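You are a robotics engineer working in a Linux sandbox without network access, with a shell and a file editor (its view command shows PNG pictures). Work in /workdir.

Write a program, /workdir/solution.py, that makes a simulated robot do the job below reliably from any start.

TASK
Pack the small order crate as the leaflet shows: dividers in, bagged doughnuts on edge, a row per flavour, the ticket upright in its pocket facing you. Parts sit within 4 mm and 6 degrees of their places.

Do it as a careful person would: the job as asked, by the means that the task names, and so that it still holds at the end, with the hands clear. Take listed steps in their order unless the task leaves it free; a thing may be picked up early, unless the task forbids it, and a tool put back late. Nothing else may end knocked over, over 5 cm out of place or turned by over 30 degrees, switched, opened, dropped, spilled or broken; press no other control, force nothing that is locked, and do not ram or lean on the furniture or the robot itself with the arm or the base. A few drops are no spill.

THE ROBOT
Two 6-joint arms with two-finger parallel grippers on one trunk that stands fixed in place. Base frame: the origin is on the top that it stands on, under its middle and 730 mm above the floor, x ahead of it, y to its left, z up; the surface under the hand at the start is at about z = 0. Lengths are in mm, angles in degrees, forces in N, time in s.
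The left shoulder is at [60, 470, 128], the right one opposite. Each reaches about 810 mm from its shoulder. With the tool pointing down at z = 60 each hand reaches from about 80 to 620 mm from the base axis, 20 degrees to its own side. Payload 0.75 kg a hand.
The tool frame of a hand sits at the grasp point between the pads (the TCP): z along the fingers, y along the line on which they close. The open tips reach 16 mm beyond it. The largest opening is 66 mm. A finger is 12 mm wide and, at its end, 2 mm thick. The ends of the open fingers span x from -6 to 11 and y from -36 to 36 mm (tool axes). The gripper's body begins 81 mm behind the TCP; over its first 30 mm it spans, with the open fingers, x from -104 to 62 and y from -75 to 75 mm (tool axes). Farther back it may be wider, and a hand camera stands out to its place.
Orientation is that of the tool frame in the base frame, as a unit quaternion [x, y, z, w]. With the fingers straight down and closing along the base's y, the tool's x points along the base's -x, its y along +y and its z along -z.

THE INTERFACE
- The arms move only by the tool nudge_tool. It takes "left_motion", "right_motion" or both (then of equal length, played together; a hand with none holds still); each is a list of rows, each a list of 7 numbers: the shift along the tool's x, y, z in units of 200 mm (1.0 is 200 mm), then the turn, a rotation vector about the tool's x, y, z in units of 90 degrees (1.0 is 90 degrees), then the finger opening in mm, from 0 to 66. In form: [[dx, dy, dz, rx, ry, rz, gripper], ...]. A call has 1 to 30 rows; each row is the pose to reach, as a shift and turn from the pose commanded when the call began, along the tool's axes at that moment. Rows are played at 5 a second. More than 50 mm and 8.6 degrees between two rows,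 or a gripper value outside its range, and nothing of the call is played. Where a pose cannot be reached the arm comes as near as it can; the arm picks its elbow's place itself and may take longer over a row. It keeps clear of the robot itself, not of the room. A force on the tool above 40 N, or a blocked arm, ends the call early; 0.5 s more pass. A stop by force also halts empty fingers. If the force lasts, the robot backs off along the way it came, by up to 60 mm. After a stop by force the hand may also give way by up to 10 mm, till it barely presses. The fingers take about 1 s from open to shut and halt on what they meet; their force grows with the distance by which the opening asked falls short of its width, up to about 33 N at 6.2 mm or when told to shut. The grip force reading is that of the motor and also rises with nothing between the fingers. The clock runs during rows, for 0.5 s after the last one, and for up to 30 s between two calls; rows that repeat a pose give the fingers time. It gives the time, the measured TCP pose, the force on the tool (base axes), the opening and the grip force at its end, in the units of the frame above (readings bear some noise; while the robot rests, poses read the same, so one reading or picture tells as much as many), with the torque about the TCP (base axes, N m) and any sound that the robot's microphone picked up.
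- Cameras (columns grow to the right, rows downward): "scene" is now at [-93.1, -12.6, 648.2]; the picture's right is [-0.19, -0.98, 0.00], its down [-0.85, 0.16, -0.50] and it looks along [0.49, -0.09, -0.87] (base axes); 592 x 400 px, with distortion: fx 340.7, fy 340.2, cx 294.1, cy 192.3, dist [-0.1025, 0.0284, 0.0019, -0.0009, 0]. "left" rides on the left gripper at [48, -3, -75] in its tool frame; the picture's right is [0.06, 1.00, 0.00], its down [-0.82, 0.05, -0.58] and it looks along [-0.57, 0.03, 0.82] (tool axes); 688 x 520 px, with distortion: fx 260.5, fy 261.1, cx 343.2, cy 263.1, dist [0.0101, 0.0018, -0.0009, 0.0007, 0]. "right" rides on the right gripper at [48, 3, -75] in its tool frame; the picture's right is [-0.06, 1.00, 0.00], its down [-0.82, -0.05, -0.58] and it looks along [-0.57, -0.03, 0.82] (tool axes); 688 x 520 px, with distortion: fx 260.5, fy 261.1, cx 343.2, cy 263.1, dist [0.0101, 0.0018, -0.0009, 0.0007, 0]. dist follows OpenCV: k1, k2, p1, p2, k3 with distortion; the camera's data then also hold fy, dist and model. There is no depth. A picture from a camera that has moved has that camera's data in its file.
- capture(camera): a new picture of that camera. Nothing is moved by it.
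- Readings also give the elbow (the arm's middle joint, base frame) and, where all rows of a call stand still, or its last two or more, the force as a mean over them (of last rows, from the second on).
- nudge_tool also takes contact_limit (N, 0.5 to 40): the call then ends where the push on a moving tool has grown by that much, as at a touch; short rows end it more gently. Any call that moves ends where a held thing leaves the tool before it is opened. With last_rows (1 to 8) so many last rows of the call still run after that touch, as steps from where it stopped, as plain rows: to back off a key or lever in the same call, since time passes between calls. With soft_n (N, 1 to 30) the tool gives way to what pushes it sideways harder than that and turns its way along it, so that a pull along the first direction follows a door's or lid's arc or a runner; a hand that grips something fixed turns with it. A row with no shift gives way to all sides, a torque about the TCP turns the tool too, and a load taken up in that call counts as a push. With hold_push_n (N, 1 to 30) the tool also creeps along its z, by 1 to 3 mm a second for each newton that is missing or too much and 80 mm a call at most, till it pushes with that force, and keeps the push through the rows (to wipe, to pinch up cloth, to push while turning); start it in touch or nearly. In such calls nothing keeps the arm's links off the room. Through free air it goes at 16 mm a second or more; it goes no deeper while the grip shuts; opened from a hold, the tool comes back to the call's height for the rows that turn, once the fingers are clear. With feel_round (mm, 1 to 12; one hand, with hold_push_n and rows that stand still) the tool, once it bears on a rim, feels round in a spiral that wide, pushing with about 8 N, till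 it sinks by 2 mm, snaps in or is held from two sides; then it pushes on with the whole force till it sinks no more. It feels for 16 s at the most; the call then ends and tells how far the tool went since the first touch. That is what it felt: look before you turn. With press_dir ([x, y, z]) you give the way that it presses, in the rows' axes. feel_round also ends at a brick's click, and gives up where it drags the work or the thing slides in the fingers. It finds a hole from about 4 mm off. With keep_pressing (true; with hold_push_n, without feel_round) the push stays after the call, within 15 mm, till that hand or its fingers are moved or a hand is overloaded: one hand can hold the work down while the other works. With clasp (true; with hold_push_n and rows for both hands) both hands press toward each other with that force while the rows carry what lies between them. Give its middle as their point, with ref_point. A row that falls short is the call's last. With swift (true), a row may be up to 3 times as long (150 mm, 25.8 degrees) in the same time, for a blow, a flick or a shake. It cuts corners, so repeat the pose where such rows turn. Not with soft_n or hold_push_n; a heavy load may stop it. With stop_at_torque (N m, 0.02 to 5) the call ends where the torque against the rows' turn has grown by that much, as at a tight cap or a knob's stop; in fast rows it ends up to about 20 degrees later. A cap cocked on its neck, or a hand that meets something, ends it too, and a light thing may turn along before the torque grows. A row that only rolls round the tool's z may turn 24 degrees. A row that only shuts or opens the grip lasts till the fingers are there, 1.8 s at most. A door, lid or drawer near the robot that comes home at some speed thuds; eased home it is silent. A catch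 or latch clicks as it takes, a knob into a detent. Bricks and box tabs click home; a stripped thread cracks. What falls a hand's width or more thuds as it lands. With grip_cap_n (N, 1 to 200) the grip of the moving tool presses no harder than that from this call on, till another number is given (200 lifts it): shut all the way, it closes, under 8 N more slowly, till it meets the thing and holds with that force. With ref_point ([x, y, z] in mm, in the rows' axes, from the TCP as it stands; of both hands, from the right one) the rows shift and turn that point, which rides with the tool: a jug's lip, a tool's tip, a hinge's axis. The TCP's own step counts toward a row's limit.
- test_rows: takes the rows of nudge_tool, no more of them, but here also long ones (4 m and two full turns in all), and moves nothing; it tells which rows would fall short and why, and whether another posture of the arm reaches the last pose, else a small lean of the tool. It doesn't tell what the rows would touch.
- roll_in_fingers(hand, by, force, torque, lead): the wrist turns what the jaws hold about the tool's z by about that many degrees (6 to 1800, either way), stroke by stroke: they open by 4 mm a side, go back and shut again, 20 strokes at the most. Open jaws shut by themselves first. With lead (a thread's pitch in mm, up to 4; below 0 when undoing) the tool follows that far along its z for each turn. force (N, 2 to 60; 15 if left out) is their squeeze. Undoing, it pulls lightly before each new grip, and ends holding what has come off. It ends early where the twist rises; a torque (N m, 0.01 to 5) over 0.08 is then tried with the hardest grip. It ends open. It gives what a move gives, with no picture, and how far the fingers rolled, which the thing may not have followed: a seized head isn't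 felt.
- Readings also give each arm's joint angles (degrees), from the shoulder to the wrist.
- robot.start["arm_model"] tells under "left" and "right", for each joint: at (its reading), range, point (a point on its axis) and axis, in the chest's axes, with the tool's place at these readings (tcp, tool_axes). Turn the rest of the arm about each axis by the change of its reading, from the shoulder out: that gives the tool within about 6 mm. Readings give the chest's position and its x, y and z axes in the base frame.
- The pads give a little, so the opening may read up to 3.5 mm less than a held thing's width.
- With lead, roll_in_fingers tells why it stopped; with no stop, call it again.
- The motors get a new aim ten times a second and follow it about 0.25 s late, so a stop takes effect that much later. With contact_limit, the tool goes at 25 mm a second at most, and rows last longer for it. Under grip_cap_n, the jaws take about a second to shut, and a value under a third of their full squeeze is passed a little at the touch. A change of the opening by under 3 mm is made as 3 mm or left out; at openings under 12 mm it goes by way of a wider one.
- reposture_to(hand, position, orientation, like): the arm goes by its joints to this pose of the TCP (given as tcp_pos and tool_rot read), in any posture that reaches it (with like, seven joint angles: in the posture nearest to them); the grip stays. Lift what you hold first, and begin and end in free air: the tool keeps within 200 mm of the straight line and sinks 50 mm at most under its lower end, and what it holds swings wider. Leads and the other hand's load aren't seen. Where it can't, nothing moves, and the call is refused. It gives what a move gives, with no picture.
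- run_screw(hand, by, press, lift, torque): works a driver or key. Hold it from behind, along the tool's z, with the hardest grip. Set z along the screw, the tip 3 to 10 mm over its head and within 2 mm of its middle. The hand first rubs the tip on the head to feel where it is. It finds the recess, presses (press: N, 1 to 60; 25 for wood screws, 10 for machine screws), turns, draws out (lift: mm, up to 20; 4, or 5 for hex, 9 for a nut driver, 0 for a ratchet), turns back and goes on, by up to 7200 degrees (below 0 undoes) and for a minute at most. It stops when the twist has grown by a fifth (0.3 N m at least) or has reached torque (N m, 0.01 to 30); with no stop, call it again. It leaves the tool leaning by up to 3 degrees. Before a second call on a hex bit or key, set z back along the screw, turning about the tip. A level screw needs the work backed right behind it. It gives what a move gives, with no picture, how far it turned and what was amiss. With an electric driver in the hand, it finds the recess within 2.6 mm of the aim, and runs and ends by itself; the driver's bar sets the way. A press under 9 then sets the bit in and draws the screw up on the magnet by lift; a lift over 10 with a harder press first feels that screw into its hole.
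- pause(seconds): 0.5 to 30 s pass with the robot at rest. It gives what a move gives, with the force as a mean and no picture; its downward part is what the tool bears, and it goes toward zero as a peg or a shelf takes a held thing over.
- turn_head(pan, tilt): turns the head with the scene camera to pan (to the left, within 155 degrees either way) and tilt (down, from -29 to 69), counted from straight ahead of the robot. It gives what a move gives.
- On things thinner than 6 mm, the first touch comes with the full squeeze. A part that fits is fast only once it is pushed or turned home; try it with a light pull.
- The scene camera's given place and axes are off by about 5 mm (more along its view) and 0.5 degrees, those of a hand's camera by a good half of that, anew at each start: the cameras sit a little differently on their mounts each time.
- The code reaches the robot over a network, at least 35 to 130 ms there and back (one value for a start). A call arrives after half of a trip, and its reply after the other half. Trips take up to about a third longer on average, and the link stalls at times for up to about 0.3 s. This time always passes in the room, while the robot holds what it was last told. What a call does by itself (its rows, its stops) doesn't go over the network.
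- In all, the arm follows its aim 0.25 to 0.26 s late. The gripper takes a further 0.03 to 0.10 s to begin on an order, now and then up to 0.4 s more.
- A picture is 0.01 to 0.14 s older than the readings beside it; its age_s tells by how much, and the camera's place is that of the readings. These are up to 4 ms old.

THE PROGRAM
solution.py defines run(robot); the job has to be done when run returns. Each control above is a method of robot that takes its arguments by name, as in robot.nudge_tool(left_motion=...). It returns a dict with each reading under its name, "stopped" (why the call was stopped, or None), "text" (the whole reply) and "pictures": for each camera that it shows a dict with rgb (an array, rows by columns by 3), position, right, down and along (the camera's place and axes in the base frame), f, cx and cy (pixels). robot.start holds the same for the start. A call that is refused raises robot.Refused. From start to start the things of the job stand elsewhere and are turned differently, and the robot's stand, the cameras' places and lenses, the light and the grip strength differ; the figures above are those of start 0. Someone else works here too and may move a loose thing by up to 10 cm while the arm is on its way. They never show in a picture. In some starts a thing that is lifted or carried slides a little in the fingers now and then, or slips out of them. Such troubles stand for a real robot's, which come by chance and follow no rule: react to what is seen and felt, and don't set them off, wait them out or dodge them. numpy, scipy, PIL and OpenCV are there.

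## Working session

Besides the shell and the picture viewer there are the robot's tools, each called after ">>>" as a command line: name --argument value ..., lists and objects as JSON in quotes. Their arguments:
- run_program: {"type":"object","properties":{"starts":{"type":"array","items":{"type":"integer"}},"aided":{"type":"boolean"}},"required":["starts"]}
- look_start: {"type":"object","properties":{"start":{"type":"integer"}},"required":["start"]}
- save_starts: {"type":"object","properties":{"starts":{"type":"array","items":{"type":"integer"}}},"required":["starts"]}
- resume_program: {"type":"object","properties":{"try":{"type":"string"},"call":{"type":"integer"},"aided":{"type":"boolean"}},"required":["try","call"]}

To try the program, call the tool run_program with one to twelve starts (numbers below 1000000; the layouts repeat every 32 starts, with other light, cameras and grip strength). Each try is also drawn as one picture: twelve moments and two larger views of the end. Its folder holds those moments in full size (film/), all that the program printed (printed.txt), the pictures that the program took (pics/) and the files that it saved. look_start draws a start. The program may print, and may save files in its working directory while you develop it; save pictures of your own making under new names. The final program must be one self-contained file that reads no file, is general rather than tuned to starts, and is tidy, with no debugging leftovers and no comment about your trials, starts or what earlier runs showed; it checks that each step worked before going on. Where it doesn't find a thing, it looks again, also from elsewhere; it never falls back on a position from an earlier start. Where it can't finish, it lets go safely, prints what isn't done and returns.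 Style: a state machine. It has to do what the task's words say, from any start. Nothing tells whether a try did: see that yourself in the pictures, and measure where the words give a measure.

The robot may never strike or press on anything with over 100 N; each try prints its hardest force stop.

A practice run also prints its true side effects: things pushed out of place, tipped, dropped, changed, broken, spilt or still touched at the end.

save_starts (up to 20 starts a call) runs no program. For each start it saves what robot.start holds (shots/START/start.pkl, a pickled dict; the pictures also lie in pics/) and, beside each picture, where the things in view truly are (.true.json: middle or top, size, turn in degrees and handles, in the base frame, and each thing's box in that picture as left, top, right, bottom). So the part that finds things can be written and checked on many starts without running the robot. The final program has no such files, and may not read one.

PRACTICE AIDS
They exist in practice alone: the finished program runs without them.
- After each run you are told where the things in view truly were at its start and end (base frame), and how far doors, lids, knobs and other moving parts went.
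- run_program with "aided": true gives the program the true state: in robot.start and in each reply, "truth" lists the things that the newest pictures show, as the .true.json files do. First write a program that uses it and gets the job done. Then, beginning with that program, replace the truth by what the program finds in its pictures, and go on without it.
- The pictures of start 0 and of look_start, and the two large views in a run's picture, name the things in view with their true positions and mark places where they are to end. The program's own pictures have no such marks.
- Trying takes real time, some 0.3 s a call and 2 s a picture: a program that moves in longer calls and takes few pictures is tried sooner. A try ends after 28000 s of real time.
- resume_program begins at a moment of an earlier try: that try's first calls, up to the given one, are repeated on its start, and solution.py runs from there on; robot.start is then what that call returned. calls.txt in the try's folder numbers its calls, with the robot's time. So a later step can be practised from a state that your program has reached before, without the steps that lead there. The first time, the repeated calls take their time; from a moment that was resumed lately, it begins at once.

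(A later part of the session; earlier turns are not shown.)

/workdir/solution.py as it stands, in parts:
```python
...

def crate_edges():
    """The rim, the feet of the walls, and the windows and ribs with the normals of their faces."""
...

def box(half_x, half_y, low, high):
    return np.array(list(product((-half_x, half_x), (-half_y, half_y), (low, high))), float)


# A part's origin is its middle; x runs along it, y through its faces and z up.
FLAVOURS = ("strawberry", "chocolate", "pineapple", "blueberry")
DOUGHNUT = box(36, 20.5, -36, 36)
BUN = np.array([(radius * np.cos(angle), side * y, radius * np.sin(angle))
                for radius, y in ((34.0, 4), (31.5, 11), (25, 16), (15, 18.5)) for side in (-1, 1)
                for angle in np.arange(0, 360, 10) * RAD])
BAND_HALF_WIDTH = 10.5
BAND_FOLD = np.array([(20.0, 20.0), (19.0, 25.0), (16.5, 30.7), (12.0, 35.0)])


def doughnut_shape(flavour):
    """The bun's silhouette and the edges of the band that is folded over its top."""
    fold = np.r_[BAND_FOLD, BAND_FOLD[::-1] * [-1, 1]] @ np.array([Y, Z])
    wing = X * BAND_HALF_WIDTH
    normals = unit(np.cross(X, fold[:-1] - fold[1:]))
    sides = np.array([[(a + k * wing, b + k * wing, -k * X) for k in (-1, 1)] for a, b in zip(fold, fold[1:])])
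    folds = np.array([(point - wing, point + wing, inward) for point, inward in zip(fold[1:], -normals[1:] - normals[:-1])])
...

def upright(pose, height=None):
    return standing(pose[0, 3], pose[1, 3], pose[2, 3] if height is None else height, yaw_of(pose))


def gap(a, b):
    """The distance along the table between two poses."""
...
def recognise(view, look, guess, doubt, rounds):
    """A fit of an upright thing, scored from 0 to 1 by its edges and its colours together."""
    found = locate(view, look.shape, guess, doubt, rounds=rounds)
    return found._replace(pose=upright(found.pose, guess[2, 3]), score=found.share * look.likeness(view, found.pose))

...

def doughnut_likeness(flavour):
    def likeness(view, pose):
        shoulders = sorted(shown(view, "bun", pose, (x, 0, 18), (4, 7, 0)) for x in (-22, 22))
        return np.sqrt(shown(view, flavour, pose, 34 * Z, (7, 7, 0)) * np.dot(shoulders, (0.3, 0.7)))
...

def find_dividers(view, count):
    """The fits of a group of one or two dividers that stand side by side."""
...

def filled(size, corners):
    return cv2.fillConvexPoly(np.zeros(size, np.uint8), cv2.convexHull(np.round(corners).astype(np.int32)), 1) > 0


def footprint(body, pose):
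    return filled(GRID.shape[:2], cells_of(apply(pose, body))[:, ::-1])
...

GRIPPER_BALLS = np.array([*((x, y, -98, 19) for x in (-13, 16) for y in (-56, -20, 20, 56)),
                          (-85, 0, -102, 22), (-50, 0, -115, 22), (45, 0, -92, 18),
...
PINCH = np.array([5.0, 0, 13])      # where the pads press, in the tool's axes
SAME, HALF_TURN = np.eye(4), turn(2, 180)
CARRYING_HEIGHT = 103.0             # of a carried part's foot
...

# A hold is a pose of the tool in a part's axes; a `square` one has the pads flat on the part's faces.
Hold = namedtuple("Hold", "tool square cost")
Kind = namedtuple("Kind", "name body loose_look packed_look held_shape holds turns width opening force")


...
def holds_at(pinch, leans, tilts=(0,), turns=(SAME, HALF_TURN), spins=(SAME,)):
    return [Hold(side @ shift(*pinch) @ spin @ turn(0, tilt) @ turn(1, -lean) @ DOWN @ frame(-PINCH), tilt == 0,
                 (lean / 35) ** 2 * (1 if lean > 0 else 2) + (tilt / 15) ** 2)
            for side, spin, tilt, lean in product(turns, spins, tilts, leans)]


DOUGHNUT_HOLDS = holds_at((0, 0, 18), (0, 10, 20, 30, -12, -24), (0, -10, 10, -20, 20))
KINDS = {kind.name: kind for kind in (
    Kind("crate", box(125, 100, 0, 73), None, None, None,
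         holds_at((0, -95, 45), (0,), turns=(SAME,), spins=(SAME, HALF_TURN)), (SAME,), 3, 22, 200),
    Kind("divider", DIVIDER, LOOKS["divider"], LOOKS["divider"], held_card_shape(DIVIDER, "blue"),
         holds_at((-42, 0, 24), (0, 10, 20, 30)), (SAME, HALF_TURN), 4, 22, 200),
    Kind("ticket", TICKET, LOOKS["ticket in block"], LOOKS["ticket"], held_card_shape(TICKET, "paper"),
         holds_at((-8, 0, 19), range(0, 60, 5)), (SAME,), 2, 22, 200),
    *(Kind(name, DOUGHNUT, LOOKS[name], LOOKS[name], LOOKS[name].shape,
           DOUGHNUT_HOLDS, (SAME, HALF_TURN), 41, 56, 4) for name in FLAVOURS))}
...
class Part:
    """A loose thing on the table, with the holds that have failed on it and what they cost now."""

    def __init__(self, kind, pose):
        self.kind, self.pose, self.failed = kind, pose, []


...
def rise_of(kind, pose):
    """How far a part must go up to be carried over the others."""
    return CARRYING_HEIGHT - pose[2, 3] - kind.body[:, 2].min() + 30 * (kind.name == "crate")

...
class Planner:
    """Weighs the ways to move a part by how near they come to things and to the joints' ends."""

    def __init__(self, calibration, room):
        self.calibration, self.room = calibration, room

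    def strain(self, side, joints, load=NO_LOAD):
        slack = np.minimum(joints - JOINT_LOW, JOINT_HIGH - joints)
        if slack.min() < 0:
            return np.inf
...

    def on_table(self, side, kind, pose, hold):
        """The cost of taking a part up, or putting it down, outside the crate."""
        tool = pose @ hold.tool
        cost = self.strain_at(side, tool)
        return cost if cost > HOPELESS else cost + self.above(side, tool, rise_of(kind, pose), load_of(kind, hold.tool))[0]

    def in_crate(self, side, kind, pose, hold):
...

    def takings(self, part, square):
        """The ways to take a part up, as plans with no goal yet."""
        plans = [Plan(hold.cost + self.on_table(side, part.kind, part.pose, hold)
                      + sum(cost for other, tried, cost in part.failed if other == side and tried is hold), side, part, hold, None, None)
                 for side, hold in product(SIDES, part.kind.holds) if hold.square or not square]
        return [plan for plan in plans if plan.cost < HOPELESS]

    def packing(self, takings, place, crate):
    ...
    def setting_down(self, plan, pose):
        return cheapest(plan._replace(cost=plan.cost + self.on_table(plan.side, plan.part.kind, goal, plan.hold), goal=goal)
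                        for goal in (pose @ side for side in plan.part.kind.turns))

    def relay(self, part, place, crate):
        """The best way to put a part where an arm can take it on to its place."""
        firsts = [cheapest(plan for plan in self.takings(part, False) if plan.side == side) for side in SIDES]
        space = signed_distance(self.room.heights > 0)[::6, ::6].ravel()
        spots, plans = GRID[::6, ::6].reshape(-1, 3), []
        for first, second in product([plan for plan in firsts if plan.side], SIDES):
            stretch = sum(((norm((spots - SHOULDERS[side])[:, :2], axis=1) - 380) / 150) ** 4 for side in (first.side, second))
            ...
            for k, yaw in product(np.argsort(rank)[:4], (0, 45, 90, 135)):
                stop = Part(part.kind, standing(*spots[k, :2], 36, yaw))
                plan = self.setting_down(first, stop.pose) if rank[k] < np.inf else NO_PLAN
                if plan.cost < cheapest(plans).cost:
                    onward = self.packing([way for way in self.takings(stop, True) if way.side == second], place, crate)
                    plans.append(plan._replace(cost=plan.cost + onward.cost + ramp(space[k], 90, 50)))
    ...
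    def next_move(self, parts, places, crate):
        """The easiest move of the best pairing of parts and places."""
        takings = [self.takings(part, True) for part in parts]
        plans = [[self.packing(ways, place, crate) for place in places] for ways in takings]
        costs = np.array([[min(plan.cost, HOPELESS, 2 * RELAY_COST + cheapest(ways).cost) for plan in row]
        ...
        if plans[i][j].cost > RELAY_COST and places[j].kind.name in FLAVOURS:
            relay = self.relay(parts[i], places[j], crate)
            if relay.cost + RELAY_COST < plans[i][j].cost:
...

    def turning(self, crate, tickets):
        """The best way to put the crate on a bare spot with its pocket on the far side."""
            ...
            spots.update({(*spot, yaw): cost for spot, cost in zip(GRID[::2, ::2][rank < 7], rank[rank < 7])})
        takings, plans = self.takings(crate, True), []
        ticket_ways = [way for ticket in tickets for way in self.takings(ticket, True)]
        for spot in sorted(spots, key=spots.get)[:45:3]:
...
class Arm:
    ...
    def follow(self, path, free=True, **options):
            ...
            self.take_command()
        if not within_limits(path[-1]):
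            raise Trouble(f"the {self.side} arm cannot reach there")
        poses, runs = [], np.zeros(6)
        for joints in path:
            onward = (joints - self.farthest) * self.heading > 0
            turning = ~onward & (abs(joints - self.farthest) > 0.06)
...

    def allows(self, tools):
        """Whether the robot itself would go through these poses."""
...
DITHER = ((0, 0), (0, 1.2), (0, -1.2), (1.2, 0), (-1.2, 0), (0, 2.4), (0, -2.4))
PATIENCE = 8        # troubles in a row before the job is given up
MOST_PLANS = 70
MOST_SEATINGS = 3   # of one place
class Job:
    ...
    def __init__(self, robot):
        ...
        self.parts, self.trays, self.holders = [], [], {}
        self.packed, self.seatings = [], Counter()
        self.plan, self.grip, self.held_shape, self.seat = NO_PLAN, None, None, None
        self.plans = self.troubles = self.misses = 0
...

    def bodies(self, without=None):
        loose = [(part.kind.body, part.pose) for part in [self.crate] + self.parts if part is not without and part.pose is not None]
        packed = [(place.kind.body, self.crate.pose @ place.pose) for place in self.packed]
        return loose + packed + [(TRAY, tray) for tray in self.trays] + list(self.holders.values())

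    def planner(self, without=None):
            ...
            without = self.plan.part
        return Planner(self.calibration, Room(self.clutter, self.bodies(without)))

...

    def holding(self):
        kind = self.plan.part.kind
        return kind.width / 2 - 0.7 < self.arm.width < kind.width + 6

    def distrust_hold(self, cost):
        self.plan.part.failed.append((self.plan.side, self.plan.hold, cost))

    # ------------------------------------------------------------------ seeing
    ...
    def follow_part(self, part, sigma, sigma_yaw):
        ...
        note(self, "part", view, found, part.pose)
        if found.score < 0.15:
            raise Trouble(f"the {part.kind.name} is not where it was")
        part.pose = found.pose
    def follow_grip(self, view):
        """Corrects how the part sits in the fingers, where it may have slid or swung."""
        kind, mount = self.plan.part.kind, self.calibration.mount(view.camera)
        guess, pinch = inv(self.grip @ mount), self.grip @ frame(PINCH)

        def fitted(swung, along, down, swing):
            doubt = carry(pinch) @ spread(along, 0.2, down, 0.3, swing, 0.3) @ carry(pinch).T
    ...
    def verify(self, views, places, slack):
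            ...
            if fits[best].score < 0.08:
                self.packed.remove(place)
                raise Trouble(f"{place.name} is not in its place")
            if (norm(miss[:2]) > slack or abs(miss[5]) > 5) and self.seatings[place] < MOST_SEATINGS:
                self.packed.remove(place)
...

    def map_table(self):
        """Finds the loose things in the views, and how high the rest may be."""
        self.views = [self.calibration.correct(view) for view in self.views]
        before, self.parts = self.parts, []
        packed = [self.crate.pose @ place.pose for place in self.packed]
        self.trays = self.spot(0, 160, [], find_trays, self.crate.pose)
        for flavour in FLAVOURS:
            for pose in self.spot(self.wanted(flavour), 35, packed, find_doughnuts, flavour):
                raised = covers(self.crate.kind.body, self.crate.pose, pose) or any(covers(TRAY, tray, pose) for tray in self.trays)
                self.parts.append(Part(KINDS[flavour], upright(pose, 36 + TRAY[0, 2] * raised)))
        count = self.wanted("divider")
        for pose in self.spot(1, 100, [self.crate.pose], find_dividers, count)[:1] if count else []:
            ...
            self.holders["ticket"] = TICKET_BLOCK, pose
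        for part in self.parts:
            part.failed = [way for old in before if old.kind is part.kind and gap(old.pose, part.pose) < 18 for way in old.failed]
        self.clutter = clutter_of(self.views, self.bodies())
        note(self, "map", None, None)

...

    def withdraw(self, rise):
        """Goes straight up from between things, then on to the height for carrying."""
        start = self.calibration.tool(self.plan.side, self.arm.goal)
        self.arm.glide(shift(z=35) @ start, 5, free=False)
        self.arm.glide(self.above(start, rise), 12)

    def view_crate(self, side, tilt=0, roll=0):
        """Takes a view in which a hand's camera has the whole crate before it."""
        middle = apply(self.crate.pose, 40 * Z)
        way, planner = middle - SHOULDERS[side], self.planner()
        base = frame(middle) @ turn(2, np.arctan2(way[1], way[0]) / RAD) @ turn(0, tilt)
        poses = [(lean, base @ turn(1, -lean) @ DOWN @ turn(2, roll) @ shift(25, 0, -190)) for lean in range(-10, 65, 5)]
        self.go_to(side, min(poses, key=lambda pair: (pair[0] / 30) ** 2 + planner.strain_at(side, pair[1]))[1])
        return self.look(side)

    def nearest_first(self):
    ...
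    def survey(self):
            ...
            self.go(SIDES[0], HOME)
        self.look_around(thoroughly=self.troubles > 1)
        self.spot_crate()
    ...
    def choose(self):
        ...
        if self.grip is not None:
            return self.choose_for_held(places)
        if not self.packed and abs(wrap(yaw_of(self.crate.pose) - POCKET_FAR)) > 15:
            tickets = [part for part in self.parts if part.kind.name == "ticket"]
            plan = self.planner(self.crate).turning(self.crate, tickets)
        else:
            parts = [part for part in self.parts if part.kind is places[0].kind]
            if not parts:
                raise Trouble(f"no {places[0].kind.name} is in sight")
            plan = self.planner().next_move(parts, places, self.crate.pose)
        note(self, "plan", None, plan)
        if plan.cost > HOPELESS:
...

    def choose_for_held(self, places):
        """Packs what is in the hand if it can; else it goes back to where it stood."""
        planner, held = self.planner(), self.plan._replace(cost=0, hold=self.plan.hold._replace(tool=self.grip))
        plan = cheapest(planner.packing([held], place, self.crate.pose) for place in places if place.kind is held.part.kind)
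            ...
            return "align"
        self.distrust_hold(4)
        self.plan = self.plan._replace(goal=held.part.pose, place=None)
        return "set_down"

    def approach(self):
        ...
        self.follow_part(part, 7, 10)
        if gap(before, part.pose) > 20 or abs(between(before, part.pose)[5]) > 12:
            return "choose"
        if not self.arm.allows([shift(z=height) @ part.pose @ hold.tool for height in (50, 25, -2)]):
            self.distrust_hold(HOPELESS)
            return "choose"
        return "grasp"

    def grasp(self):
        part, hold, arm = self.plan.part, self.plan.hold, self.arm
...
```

```bash
cd /workdir
sed -n 120,178p runs/034_start20/notes.txt | grep -v reply | cut -c1-170 | head -42; sed -n 1,14p runs/034_start19/notes.txt | cut -c1-150; grep -n "check" runs/034_start19/notes.txt | cut -c1-150
```

```text
[220] plan strawberry [142.6 149.1] left lean 0 True cost 0.0 the near strawberry doughnut true-err [ 1.2  3.3  0.  -1.4] tilt 0
[222] part 0.57 score 0.56 [-0.3  0.6  0.   0.   0.   0.5] true-err [ 0.9  4.   0.  -0.9] tilt 0
[225] part 0.56 score 0.52 [ 0.1 -0.8  0.   0.   0.  -0.1] true-err [ 0.9  3.2  0.  -1. ] tilt 0
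[230] grasp 40.6
[235] crate left 0.65 [-0.6  0.  -0.1  0.   0.  -0.1]
[235] held 0.76 [-0.  -0.1 -0. ] slid -0.1 [-0.  -0.3 -0.2] true-err [-2.3  1.5 -0.5  0.3] tilt 0
[242] hover [-0.4  0.1 -0.3 -0.   0.1 -0.2]
[244] held 0.56 [ 0.8  5.2 -1.4] slid +36.9 [ 0.8  5.2 -1.4] true-err [-2.5  1.1 -6.3 -0.1] tilt 0
[244] feet [-3.4 -2.7]
[244] entered False [-1.7 -0.4 72.6 -0.  -0.6 -0.1] w 40.9
[244] seated False [-1.7 -0.4 72.6 -0.  -0.6 -0.1] w 40.9
[248] crate left 0.63 [ 0. -0. -0.  0.  0.  0.]
[248] held 0.51 [-0.   0.3 -0. ] slid +6.3 [0.1 1.  0.4] true-err [-2.3  1.1 -1.5 -0. ] tilt 1
[253] hover [-0.6  0.3 -0.5  0.1  0.   0.2]
[255] held 0.54 [ 0.4  7.2 -0.6] slid +37.5 [ 0.4  7.2 -0.6] true-err [-1.9  1.5 -7.9  0.1] tilt 0
[255] feet [-2.8 -2.6]
[255] entered False [-0.5  2.  73.   0.  -0.2  0.2] w 40.9
[255] seated False [-0.5  2.  73.   0.  -0.2  0.2] w 40.9
[259] crate left 0.61 [-0.5  0.2 -0.   0.   0.   0. ]
[259] held 0.54 [-0.   0.1  0. ] slid +1.3 [0.  0.6 0.5] true-err [-2.1  1.5 -1.2  0.2] tilt 0
[262] hover [ 0.5 -0.1  0.1 -0.3 -0.  -0.2]
[264] held 0.43 [ 0.5  7.8 -0.7] slid +29.3 [ 0.5  7.8 -0.7] true-err [-2.5  1.3 -8.8 -0.1] tilt 0
[264] feet [-3.1 -2.7]
[264] entered False [ 0.  -1.1 72.7 -0.2 -0.3 -0.1] w 40.9
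[264] seated False [ 0.  -1.1 72.7 -0.2 -0.3 -0.1] w 40.9
[268] crate left 0.67 [ 1.   0.3 -0.   0.   0.   0.1]
[268] held 0.41 [-0.1  0.2 -0. ] slid +0.4 [ 0.   0.4 -0. ] true-err [-0.7  1.7 -0.8 -0. ] tilt 0
[271] hover [ 0.5  0.3 -0.9 -0.  -0.2  0. ]
[273] held 0.41 [ 0.6  5.2 -1. ] slid +25.9 [ 0.6  5.2 -1. ] true-err [-2.   1.5 -5.8 -0.1] tilt 0
[273] feet [-3.  -2.3]
[273] entered False [-0.2  0.1 73.1  0.  -0.5 -0. ] w 40.9
[273] seated False [-0.2  0.1 73.1  0.  -0.5 -0. ] w 40.9
[277] crate left 0.64 [ 0.1  0.   0.  -0.  -0.   0.1]
[277] held 0.38 [-0.   0.2 -0. ] slid +2.0 [ 0.   0.3 -0. ] true-err [-0.8  1.2 -0.9 -0.1] tilt 1
[280] hover [ 0.2  0.1 -0.4 -0.  -0.1 -0.3]
[282] held 0.37 [ 0.3  4.9 -1.6] slid +23.5 [ 0.3  4.9 -1.6] true-err [-0.8  1.4 -5.7 -0.1] tilt 0
[282] feet [-3.4 -2.1]
[282] entered False [-2.4 -0.1 72.9 -0.2 -1.  -0.1] w 40.9
[282] seated False [-2.4 -0.1 72.9 -0.2 -1.  -0.1] w 40.9
[286] crate left 0.68 [ 0.1  0.1 -0.  -0.   0.   0. ]
[286] held 0.38 [0.  0.6 0. ] slid +3.1 [0.2 0.8 0.2] true-err [-0.6  1.3 -1.1 -0.2] tilt 1
[289] hover [-0.3  0.7 -0.6  0.4 -0.  -0.2]
[11] crate scene 0.51 [-0.9 -1.   4.5 -0.3  0.  -0.1]
[13] fingers 0.87
[13] crate right 0.58 [ -8.1 -20.2  -2.2  -3.5   2.6  -0.3]
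[15] fingers 0.83
[15] crate right 0.53 [-1.1  0.2 -3.9 -1.   0.5 -0.3]
[17] fingers 0.90
[17] crate right 0.52 [ 0.9 -0.7  1.  -0.4 -0.2  0.2]
[19] fingers 0.84
[19] crate right 0.53 [-0.7 -0.9 -4.1 -1.2  0.3 -0.2]
[21] fingers 0.88
[21] crate right 0.54 [ 2.8  0.6  0.3 -1.3 -0.4  0.3]
[21] TROUBLE calibrate: the right camera does not make out the crate
[28] crate scene 0.50 [-0.4 -0.   0.7 -0.  -0.  -0. ]
[30] fingers 0.91
60:[72] check the right divider 0.46 score 0.37 [ 0.2  1.7 -0.6] true-err [-1.3 -0.5 -0.9 -0. ] tilt 0
73:[99] check the left divider 0.45 score 0.45 [-0.3 -0.6 -0.3] true-err [ 0.6 -0.5 -0.8 -0. ] tilt 0
86:[129] check the middle strawberry doughnut 0.43 score 0.37 [-0.6  0.1 -0.4] true-err [ 1.   0.5 -0.8 -1. ] tilt 0
99:[157] check the near strawberry doughnut 0.57 score 0.51 [-1.6  2.5  0.2] true-err [ 2.  -2.3 -0.4  0. ] tilt 0
128:[202] check the far strawberry doughnut 0.53 score 0.49 [ 0.5  0.9 -0.4] true-err [ 1.  -1.6 -0.8  0. ] tilt 0
141:[231] check the middle chocolate doughnut 0.49 score 0.45 [ 0.8 -0.6 -0.4] true-err [-0.   0.5 -1.   1. ] tilt 0
155:[258] check the far chocolate doughnut 0.44 score 0.41 [ 1.1  0.2 -0.8] true-err [-0.1 -1.4 -1.1  1. ] tilt 0
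168:[287] check the near chocolate doughnut 0.51 score 0.48 [ 1.3 -0.6  0.5] true-err [-1.1  1.5 -0.5  0. ] tilt 0
181:[316] check the middle pineapple doughnut 0.53 score 0.53 [-1.  -0.7  0.1] true-err [ 2.1  0.5 -0.6  0. ] tilt 0
194:[343] check the far pineapple doughnut 0.56 score 0.55 [-0.5  0.3 -0.4] true-err [ 0.2 -0.4 -1.1  0. ] tilt 0
213:[393] check the near pineapple doughnut 0.44 score 0.43 [ 1.1 -1.  -0.8] true-err [ 0.1  0.6 -0.3  1. ] tilt 0
226:[421] check the ticket 0.70 score 0.70 [-1.4 -1.5 -0.3] true-err [-0.1  0.  -0.3  1. ] tilt 0
229:[426] check the left divider 0.48 score 0.20 [-0.  -0.1  0.2] true-err [ 0.  -0.3 -0.8 -0.2] tilt 0
230:[426] check the right divider 0.83 score 0.83 [ 1.2  0.8 -0.2] true-err [-0.6 -0.6 -0.7  0. ] tilt 0
231:[426] check the near strawberry doughnut 0.55 score 0.48 [-1.5  2.3  0.5] true-err [ 2.1 -2.8 -0.8  0. ] tilt 0
232:[426] check the middle strawberry doughnut 0.49 score 0.39 [-0.9 -0.5  0.7] true-err [ 1.1  0.2 -0.8 -1. ] tilt 0
233:[426] check the far strawberry doughnut 0.51 score 0.40 [-0.5  1.   0. ] true-err [ 1.1 -0.8 -0.7  0. ] tilt 0
234:[426] check the near chocolate doughnut 0.48 score 0.43 [ 1.   0.  -0.1] true-err [-0.9  0.7 -0.8  0. ] tilt 0
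235:[426] check the middle chocolate doughnut 0.50 score 0.43 [ 0.   0.1 -0.4] true-err [-0.2 -1.4 -0.8 -0.2] tilt 0
236:[426] check the far chocolate doughnut 0.39 score 0.34 [0.2 1.7 0.5] true-err [ 0.1 -1.3 -0.7  0. ] tilt 0
237:[426] check the near pineapple doughnut 0.58 score 0.55 [ 0.1 -1.  -0.7] true-err [-1.4 -1.2 -0.8  0.8] tilt 0
238:[426] check the middle pineapple doughnut 0.55 score 0.55 [-1.1 -1.2 -0.3] true-err [ 0.8 -1.2 -0.8 -0.2] tilt 0
239:[426] check the far pineapple doughnut 0.42 score 0.39 [ 0.6  0.7 -0.1] true-err [ 0.1 -0.9 -0.7  0. ] tilt 0
240:[426] check the ticket 0.62 score 0.62 [-0.3 -0.7 -0.2] true-err [ 0.4 -0.8 -0.1  0.8] tilt 0
```

```bash
cd /workdir && cat > t_acc.py <<'E'
import re,glob,sys,numpy as np
np.set_printoptions(precision=2,suppress=True,linewidth=200)
def vec(s): return np.array([float(x) for x in s.split()])
rows=[]
for f in sum([glob.glob(f'runs/{p}*/notes.txt') for p in sys.argv[1:]],[]):
    held=seat=hov=None
    for l in open(f):
        V=re.findall(r'\[([-\d\. e]+)\]',l)
        if '] held' in l and 'true-err' in l: held=vec(V[-1])
        if '] hover' in l: hov=vec(V[-1])
        if '] seated True' in l: seat=vec(V[-1])
        if '] check' in l and 'doughnut' in l and 'true-err' in l and seat is not None:
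            rows.append(np.r_[hov[:2],seat[:2],held[:2],vec(V[1])[:2],vec(V[-1])[:2]]);seat=None
        if '] check' in l: seat=None
R=np.array(rows);print(len(R))
hov,seat,held,meas,true=R[:,0:2],R[:,2:4],R[:,4:6],R[:,6:8],-R[:,8:10]
rms=lambda a:np.sqrt((a**2).mean(0))
print('hover',rms(hov),'seat',rms(seat),'heldErr',rms(held),'true',rms(true),'meas-true',rms(meas-true))
n=np.linalg.norm(true,axis=1);m=np.linalg.norm(meas,axis=1)
print(np.percentile(n,[50,80,90,95,99,100]))
for i in np.argsort(-np.maximum(n,m))[:12]: print('hov',hov[i],'seat',seat[i],'held',held[i],'meas',meas[i],'true',true[i])
E
python t_acc.py 034 028 026; sed -n 107,119p runs/034_start20/notes.txt | cut -c1-170
```

```text
151
hover [0.59 0.44] seat [0.7 0.6] heldErr [0.93 0.74] true [1.14 1.1 ] meas-true [0.8  0.68]
[1.17 2.06 2.37 2.7  3.23 3.5 ]
hov [-0.1  0.5] seat [ 0.4 -0.2] held [0.1 1.9] meas [ 0.9 -1.9] true [ 0.1 -3.5]
hov [-0.4  0.2] seat [-1.2  0.8] held [ 0.4 -1.5] meas [ 1.4 -0.6] true [ 1.2 -3. ]
hov [-0.3 -0.6] seat [ 0.4 -1.2] held [-0.5  1.6] meas [ 1.5 -2.2] true [ 1.2 -3. ]
hov [-0.5 -1.3] seat [ 0.3 -2.2] held [ 0.8 -1.4] meas [ 0.9 -3.1] true [ 0.1 -2.5]
hov [ 0.  -0.4] seat [ 1.4 -0.8] held [0.5 0.4] meas [ 3.1 -0.6] true [ 1.8 -0.6]
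hov [0.  0.6] seat [-0.6  1.2] held [ 0.9 -1.3] meas [-1.6  2.7] true [-2.2  2. ]
hov [-0.8  0.3] seat [-1.2  0.8] held [ 0.4 -2.4] meas [-0.4  2.1] true [-1.1  2.9]
hov [ 0.6 -0. ] seat [ 0.7 -0.7] held [-0.2  1.6] meas [-1.6  2.5] true [-2.   2.3]
hov [ 0.2 -0.1] seat [-1.1  0.7] held [-5.1 -0.3] meas [2.5 0.7] true [3.  0.5]
hov [-0.1  0.3] seat [1.2 0.5] held [-0.7 -1. ] meas [2.6 1.1] true [1.9 1.9]
hov [ 0.1 -0.5] seat [ 0.3 -1.3] held [-1.2 -0.8] meas [ 2.2 -1.7] true [ 1.9 -1.1]
hov [-0.3  1.4] seat [0.6 1.1] held [0.8 0.7] meas [-0.5 -2.1] true [ 0.2 -2.7]
[188] plan strawberry [459.2 312.6] left lean 0 True cost 0.0 the near strawberry doughnut true-err [4.4 1.6 0.  0. ] tilt 0
[192] part 0.60 score 0.58 [-5.4  2.9  0.   0.   0.   0.4] true-err [-1.   4.5  0.   0.4] tilt 0
[195] part 0.58 score 0.54 [-0.1  0.8  0.   0.   0.   1.1] true-err [-1.1  5.4  0.   1.5] tilt 0
[200] grasp 40.6
[205] crate left 0.63 [-1.9  0.1 -0.6  0.   0.1  0.1]
[205] held 0.71 [ 0.3 -3.5 -0.2] slid +37.9 [ 0.3 -3.5 -0.2] true-err [ 0.6 -1.5  1.5 -0.2] tilt 1
[212] hover [-0.5 -1.3  1.7 -0.5 -0.1  0.1]
[214] held 0.64 [-0.2 -7.2  0.4] slid +38.7 [-0.2 -7.2  0.4] true-err [ 0.8 -1.4  4.8  0.1] tilt 1
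[214] feet [-18.8 -19.3]
[214] entered True [-0.2 -2.  56.5 -0.5  0.4  0.1] w 40.6
[215] seated True [ 0.3 -2.2  0.1 -0.3 -0.3  0.1] w 40.6
[220] crate left 0.69 [-0.7 -0.1 -0.5  0.1  0.  -0.1]
[220] check the near strawberry doughnut 0.50 score 0.47 [ 0.9 -3.1  1.1] true-err [-0.1  2.5 -1.  -1. ] tilt 0
```

```bash
cd /workdir && cp -r parts parts_v1 && cat sub.py && python - <<'E'
from sub import sub
# ---- geometry
sub('p1',('''def wrap(''','''def levelled(pose, like):
    """A pose with the height and the tilt of another."""
    return standing(*pose[:2, 3], like[2, 3], yaw_of(pose @ inv(like))) @ frame(axes=like[:3, :3])


def tilt_of(direction):
    """The angle from straight up."""
    return np.arccos(np.clip(direction[2], -1, 1)) / RAD


def wrap('''))
# ---- vision
sub('p3',('''def track(view, shape, pose, guess, weight, reaches):
    """Pulls a pose (in the camera's axes) onto the edges, held to `guess` with `weight`."""
    for reach in reaches:
        found = [find_edges(view, edges, pose, reach)[:3] for edges in shape(inv(pose)[:3, 3])]
''','''def track(sights, shape, pose, guess, weight, reaches):
    """Pulls a pose onto the edges, held to `guess` with `weight`.

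    A sight is a view with the matrix that takes the pose into its camera's axes.
    """
    for reach in reaches:
        found = [find_edges(view, edges, seen @ pose, reach)[:3] for view, seen in sights for edges in shape(inv(seen @ pose)[:3, 3])]
'''),
('''    Rounds of random starts are drawn in turn from the doubt and from near the best pose so far.
    """
    weight, random = inv(doubt), np.random.default_rng(0)
''','''    Rounds of random starts are drawn in turn from the doubt and from near the best pose so far;
    then that pose is slid along its length, which only its ends tell.
    """
    sights, weight, random = [(view, np.eye(4))], inv(doubt), np.random.default_rng(0)
'''),
('''    best = track(view, shape, guess, guess, weight, (*reaches[:-2], *fine))
''','''    best = track(sights, shape, guess, guess, weight, (*reaches[:-2], *fine))

    def best_of(poses):
        return max([best] + [track(sights, shape, pose, guess, weight, fine) for pose in poses], key=lambda f: f.score)

'''),
('''[track(view, rough or shape,''','''[track(sights, rough or shape,'''),
('''        starts = sorted(starts, key=lambda start: -start.score)[:3]
        best = max([best] + [track(view, shape, start.pose, guess, weight, fine) for start in starts], key=lambda f: f.score)
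    return best
''','''        best = best_of(start.pose for start in sorted(starts, key=lambda start: -start.score)[:3])
    slides = np.linspace(-2.5, 2.5, 10 * (rounds > 0)) * np.sqrt(doubt[0, 0])
    return best_of(best.pose @ shift(x=slide) for slide in slides)
'''),
('''    """The doubt about a thing that is known to stand upright."""''','''    """The doubt, in level axes, about a thing whose tilt is known."""'''))
E
cat > t_div.py <<'E'
from t_n import *
R=Run('034_start21')
for n in (49,):
    v=R.view(n);l=R.notes(n,'part')[0]
    f=recognise(v,LOOKS['divider'],l[6],on_table(7,10),3);print(f.share,f.score,between(l[6],f.pose))
E
OMP_NUM_THREADS=1 python t_div.py; grep -h "] held" runs/034*/notes.txt | head -0; python - <<'E'
import re,glob
# first held share per plan, by kind
from collections import defaultdict
D=defaultdict(list);P=defaultdict(list)
for f in glob.glob('/workdir/runs/03[4]*/notes.txt')+glob.glob('/workdir/runs/02[68]*/notes.txt'):
    k=None
    for l in open(f):
        if '] plan' in l: k=l.split()[2];first=True
        if '] held' in l and first: D[k].append(float(l.split()[2]));first=False
        if '] part' in l: P[k].append(float(l.split()[4]))
for k in D: print(k,'held',sorted(D[k])[:10],len(D[k]),'part',sorted(P[k])[:16],len(P[k]))
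E
```

```text
def sub(p,*pairs):
    import glob
    p=glob.glob('/workdir/parts/'+p+'*')[0] if len(p)==2 else p
    s=open(p).read()
    for a,b in pairs:
        assert a in s,(p,a)
        s=s.replace(a,b)
    open(p,'w').write(s)
0.6171540496871648 0.520926563280484 [-13.81  -0.79   0.     0.     0.     0.61]
divider held [0.26, 0.27, 0.28, 0.31, 0.32, 0.35, 0.36, 0.37, 0.37, 0.37] 37 part [0.01, 0.01, 0.08, 0.08, 0.09, 0.38, 0.39, 0.43, 0.45, 0.48, 0.54, 0.54, 0.54, 0.59, 0.61, 0.62] 79
strawberry held [0.57, 0.59, 0.6, 0.6, 0.64, 0.66, 0.66, 0.67, 0.67, 0.67] 57 part [0.0, 0.34, 0.35, 0.37, 0.39, 0.39, 0.4, 0.4, 0.41, 0.42, 0.42, 0.42, 0.43, 0.43, 0.43, 0.44] 120
chocolate held [0.35, 0.46, 0.5, 0.5, 0.5, 0.52, 0.53, 0.53, 0.53, 0.54] 53 part [0.0, 0.0, 0.0, 0.0, 0.34, 0.38, 0.43, 0.43, 0.43, 0.44, 0.45, 0.45, 0.45, 0.45, 0.46, 0.46] 122
pineapple held [0.59, 0.62, 0.62, 0.63, 0.64, 0.64, 0.64, 0.64, 0.65, 0.65] 49 part [0.0, 0.0, 0.1, 0.11, 0.11, 0.11, 0.11, 0.12, 0.35, 0.36, 0.37, 0.38, 0.41, 0.43, 0.43, 0.44] 113
ticket held [0.59, 0.62, 0.63, 0.67, 0.68, 0.71, 0.86, 0.87, 0.89, 0.91] 13 part [0.37, 0.43, 0.44, 0.45, 0.45, 0.46, 0.46, 0.47, 0.47, 0.49, 0.51, 0.52, 0.53, 0.54, 0.55, 0.55] 26
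```

```bash
cd /workdir && python - <<'E'
from sub import sub
sub('p3',('''    "wood":''','''    "dough": lambda v, r, b, top: v["bun"] * (1 - v["pineapple"]),
    "wood":'''))
# ---- shapes
sub('p4',('''def crate_edges():''','''def box(half_x, half_y, low, high):
    return np.array(list(product((-half_x, half_x), (-half_y, half_y), (low, high))), float)


CRATE_PIECES = [box(*CRATE[:2], 0, WALL), *(box(*(abs(way) * half + abs(out) * WALL / 2)[:2], 0, CRATE[2]) + out * (far - WALL / 2)
                                            for out, way, far, half in crate_walls()), box(40, 3, 40, 73) + 100 * Y]


def crate_edges():'''),
('''def box(half_x, half_y, low, high):
    return np.array(list(product((-half_x, half_x), (-half_y, half_y), (low, high))), float)


# A part's origin''','''# A part's origin'''),
('''DOUGHNUT = box(36, 20.5, -36, 36)
''','''DOUGHNUT = box(36, 20.5, -36, 36)
DOUGHNUT_PIECES = [box(36, 20.5, -22, 22), box(36, 11, -36, 36)]    # the bag narrows toward its top and its foot
'''),
('''def doughnut_shape(flavour):
    """The bun's silhouette and the edges of the band that is folded over its top."""
    fold = np.r_[BAND_FOLD, BAND_FOLD[::-1] * [-1, 1]] @ np.array([Y, Z])
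    wing = X * BAND_HALF_WIDTH
    normals = unit(np.cross(X, fold[:-1] - fold[1:]))
''','''def doughnut_shape(flavour):
    """The bun's silhouette and the edges of the band that is folded over its top."""
    fold, normals, wing = BAND_FOLD, BAND_NORMALS, X * BAND_HALF_WIDTH
'''),
('''BAND_FOLD = np.array([(20.0, 20.0), (19.0, 25.0), (16.5, 30.7), (12.0, 35.0)])
''','''BAND_WING = np.array([(0, 20.0, 20.0), (0, 19.0, 25.0), (0, 16.5, 30.7), (0, 12.0, 35.0)])
BAND_FOLD = np.r_[BAND_WING, BAND_WING[::-1] * [1, -1, 1]]
BAND_NORMALS = unit(np.cross(X, BAND_FOLD[:-1] - BAND_FOLD[1:]))
# Points of the surface with their normals.
BAND_SKIN = np.array([(point + x * X, normal) for x in (-6, 0, 6) for point, normal in zip((BAND_FOLD[1:] + BAND_FOLD[:-1]) / 2, BAND_NORMALS)])
BUN_SKIN = np.array([(point, unit(point * [1, 3, 1])) for point in BUN[::4] if abs(point[0]) > BAND_HALF_WIDTH + 4 or point[2] < 12])
'''))
# ---- search
sub('p5',('''def upright(pose, height=None):
    return standing(pose[0, 3], pose[1, 3], pose[2, 3] if height is None else height, yaw_of(pose))
''','''def upright(pose, height):
    return levelled(pose, shift(z=height))
'''),
('''    """A fit of an upright thing, scored from 0 to 1 by its edges and its colours together."""
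    found = locate(view, look.shape, guess, doubt, rounds=rounds)
    return found._replace(pose=upright(found.pose, guess[2, 3]), score=''','''    """A fit of a thing of known height and tilt, scored from 0 to 1 by its edges and its colours together."""
    level = carry(frame(axes=guess[:3, :3]))
    found = locate(view, look.shape, guess, level.T @ doubt @ level, rounds=rounds)
    return found._replace(pose=levelled(found.pose, guess), score='''),
('''def doughnut_likeness(flavour):
    def likeness(view, pose):
''','''def resemblance(views, flavour, poses):
    """How well doughnuts at these poses, however they lie, would explain the colours in the views."""
    shares = []
    for name, skin in (("dough", BUN_SKIN), (flavour, BAND_SKIN)):
        matches, weights = 0.4, 1.0
        for view in views:
            seen = (inv(view.pose) @ poses).swapaxes(-1, -2)
            points = skin[:, 0] @ seen[..., :3, :3] + seen[..., 3:, :3]
            pixels = view.pixels(points)
            facing = ramp((unit(points) * (skin[:, 1] @ seen[..., :3, :3])).sum(-1), -0.2, -0.6) * (1 - view.sample("robot", pixels, 1))
            matches, weights = matches + (facing * view.sample(name, pixels)).sum(-1), weights + facing.sum(-1)
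        shares.append(matches / weights)
    return np.sqrt(np.prod(shares, 0))


def doughnut_likeness(flavour):
    def likeness(view, pose):
        if pose[2, 2] < 0.9:
            return resemblance([view], flavour, pose)
'''),
('''def find_dividers(''','''def mark_strays(view, known):
    """Makes a map of what looks like a bun but is none of the doughnuts at these poses."""
    view.maps["stray"] = view["bun"].copy()
    for pose in known:
        if apply(inv(view.pose), pose[:3, 3])[2] > 80:
            view.maps["stray"][filled(view.rgb.shape[:2], view.project(apply(pose, 1.15 * BUN)))] = 0


STABLE_LIES = [turn(axis, angle) for axis, angle in ((0, 0), (0, 180), (0, 90), (0, -90), (1, 90), (1, -90))]
LIES = np.array([turn(2, yaw) @ turn(axis, angle) @ turn(2, roll) for yaw in range(0, 360, 30) for axis, angle, roll in (
    (0, 0, 0), (0, 180, 0), *product((0, 1), (45, 90, 135), (0,)), (0, 90, 45), (0, 90, -45))])


def find_fallen(views, flavour, near, known):
    """The best fit of a doughnut that lies anyhow, and at any height, about a point that all the views show."""
    aside = np.arange(-90, 91, 9)
    spots = np.array(list(product(near[0] + aside, near[1] + aside, range(20, 130, 9))))
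    spots = spots[norm(spots[:, None] - np.array([pose[:3, 3] for pose in [shift(z=-99), *known]]), axis=2).min(1) > 36]
    cover = 1
    for view in views:
        mark_strays(view, known)
        view.maps["cover"] = cv2.GaussianBlur(view["stray"] + 0.5 * (view["bun"] + view[flavour]), (0, 0), 12)
        cover = cover * (0.05 + view.sample("cover", view.project(spots)))
    seeds = np.array([frame(spot) @ LIES for spot in spots[np.argsort(-cover)[:80]]]).reshape(-1, 4, 4)
    seeds = seeds[np.argsort(-resemblance(views, flavour, seeds))]
    firsts = np.sort(np.unique(seeds[:, :3, :3].round(2), axis=0, return_index=True)[1])
    sights, shape, fits = [(view, inv(view.pose)) for view in views], LOOKS[flavour].shape, []
    for seed in seeds[firsts[:40]]:
        found = track(sights, shape, seed, seed, inv(spread(10, 10, 10, 18, 18, 18)), (14, 10, 8, 5, 5, 3, 3))
        if all(norm(found.pose[:3, 3] - pose[:3, 3]) > 30 for pose in known):
            fits.append(found._replace(score=found.share * resemblance(views, flavour, found.pose)))
    return max(fits, key=lambda f: f.score, default=Fit(None, None, 0, 0))


def settled(pose):
    """The pose of a doughnut, made level if it nearly rests on one of its flat sides."""
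    lie = max(STABLE_LIES, key=lambda lie: lie[2, :3] @ pose[2, :3])
    if lie[2, :3] @ pose[2, :3] < np.cos(9 * RAD):
        return pose
    lowest = -apply(lie, DOUGHNUT)[:, 2].min()
    return levelled(pose, shift(z=max(pose[2, 3], lowest)) @ lie)


def find_dividers('''),
('''def gap(a, b):''','''def filled(size, corners):
    return cv2.fillConvexPoly(np.zeros(size, np.uint8), cv2.convexHull(np.round(corners).astype(np.int32)), 1) > 0


def gap(a, b):'''))
sub('p6',('''def filled(size, corners):
    return cv2.fillConvexPoly(np.zeros(size, np.uint8), cv2.convexHull(np.round(corners).astype(np.int32)), 1) > 0


''',''),
('''GRIPPER_BALLS =''','''def finger_balls(opening):
    return np.array([(PINCH[0], side * (opening / 2 + radius), z, radius) for side in (-1, 1) for z, radius in ((13, 2), (0, 4.5), (-15, 8), (-30, 11))])


GRIPPER_BALLS ='''),
('''# A hold is a pose of the tool in a part's axes; a `square` one has the pads flat on the part's faces.
Hold = namedtuple("Hold", "tool square cost")
Kind = namedtuple("Kind", "name body loose_look packed_look held_shape holds turns width opening force")
''','''# A hold is a pose of the tool in a part's axes; a `square` one is exact enough for packing. `state` is the state that
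# takes it, `held` the tool's pose once it has, and `rest` the way in which the part then stands when it is put down.
Hold = namedtuple("Hold", "tool square cost state held rest")
Kind = namedtuple("Kind", "name body pieces loose_look packed_look held_shape holds turns width opening force")
'''),
('''    return [Hold(side @ shift(*pinch) @ spin @ turn(0, tilt) @ turn(1, -lean) @ DOWN @ frame(-PINCH), tilt == 0,
                 (lean / 35) ** 2 * (1 if lean > 0 else 2) + (tilt / 15) ** 2)
            for side, spin, tilt, lean in product(turns, spins, tilts, leans)]
''','''    holds = []
    for side, spin, tilt, lean in product(turns, spins, tilts, leans):
        tool = side @ shift(*pinch) @ spin @ turn(0, tilt) @ turn(1, -lean) @ DOWN @ frame(-PINCH)
        holds.append(Hold(tool, tilt == 0, (lean / 35) ** 2 * (1 if lean > 0 else 2) + (tilt / 15) ** 2, "grasp", tool, SAME))
    return holds


def fallen_holds():
    """Holds on a doughnut that lies anyhow; each quarter turn that it still lacks when put down adds to the cost.

    The fingers cannot span one that lies flat. It is scooped, best across its narrow edges: one
    fingertip starts over its far half, the other low in front of it.
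    """
    face = turn(0, -90) @ shift(z=DOUGHNUT[-1, 1])
    scoop = face @ shift(0, 16, 7) @ turn(0, SCOOP_ROLL) @ shift(y=-33) @ DOWN
    holds = []
    for angle in (0, 90, -90, 180):
        ways = holds_at((0, 0, 14), range(-45, 46, 15), (0, -12, 12))
        ways += [Hold(side @ scoop @ spin @ frame(-TIPS), False, 3 + 6 * (abs(angle) == 90), "scoop", side @ DOWN @ spin @ shift(x=-TIPS[0]), SAME)
                 for side, spin in product((SAME, HALF_TURN), repeat=2)]
        rest = turn(1, angle)
        holds += [Hold(rest.T @ way.tool, False, way.cost + abs(angle) / 15, way.state, rest.T @ way.held, rest) for way in ways]
    for side, spin, lean in product((SAME, HALF_TURN), range(0, 360, 90), (0, 25)):
        tool = side @ face @ shift(z=7) @ turn(2, spin) @ turn(1, -lean) @ DOWN @ frame(-TIPS)
        holds.append(Hold(tool, False, 3 + lean / 25, "drag", tool, SAME))
    return holds
'''),
('''SAME, HALF_TURN = np.eye''','''TIPS = np.array([7.6, 0, 16.5])     # between the ends of the fingers
SCOOP_ROLL = 20
SAME, HALF_TURN = np.eye'''),
('''KINDS = {kind.name: kind for kind in (
    Kind("crate", box(125, 100, 0, 73), None, None, None,
         holds_at((0, -95, 45), (0,), turns=(SAME,), spins=(SAME, HALF_TURN)), (SAME,), 3, 22, 200),
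    Kind("divider", DIVIDER, LOOKS''','''FALLEN_HOLDS = fallen_holds()
CRATE_HOLDS = [*holds_at((0, -95, 45), (0, 15, -15), turns=(SAME,), spins=(SAME, HALF_TURN)),
               *(hold._replace(cost=hold.cost + 3) for hold in holds_at((123.5, 0, 45), (0, 15, -15), spins=(turn(2, 90), turn(2, -90))))]
KINDS = {kind.name: kind for kind in (
    Kind("crate", box(125, 100, 0, 73), CRATE_PIECES, None, None, None, CRATE_HOLDS, (SAME,), 3, 22, 200),
    Kind("divider", DIVIDER, [DIVIDER], LOOKS'''),
('''Kind("ticket", TICKET, LOOKS''','''Kind("ticket", TICKET, [TICKET], LOOKS'''),
('''Kind(name, DOUGHNUT, LOOKS''','''Kind(name, DOUGHNUT, DOUGHNUT_PIECES, LOOKS'''),
('''    """A loose thing on the table, with the holds that have failed on it and what they cost now."""

    def __init__(self, kind, pose):
        self.kind, self.pose, self.failed = kind, pose, []
''','''    """A loose thing on the table."""

    def __init__(self, kind, pose):
        self.kind, self.pose = kind, pose

    @property
    def fallen(self):
        return self.pose[2, 2] < 0.999

    @property
    def foot(self):
        return min(apply(self.pose, piece)[:, 2].min() for piece in self.kind.pieces)
'''),
('''    return CARRYING_HEIGHT - pose[2, 3] - kind.body[:, 2].min() + 30 * (kind.name == "crate")''',
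'''    return max(CARRYING_HEIGHT - pose[2, 3] - kind.body[:, 2].min() + 30 * (kind.name == "crate"), 45)'''),
('''    """Weighs the ways to move a part by how near they come to things and to the joints' ends."""

    def __init__(self, calibration, room):
        self.calibration, self.room = calibration, room
''','''    """Weighs the ways to move a part by how near they come to things and to the joints' ends.

    `failures` lists the arm, the tool's pose and the added cost of each hold that has failed.
    """

    def __init__(self, calibration, room, failures):
        self.calibration, self.room, self.failures = calibration, room, failures
'''),
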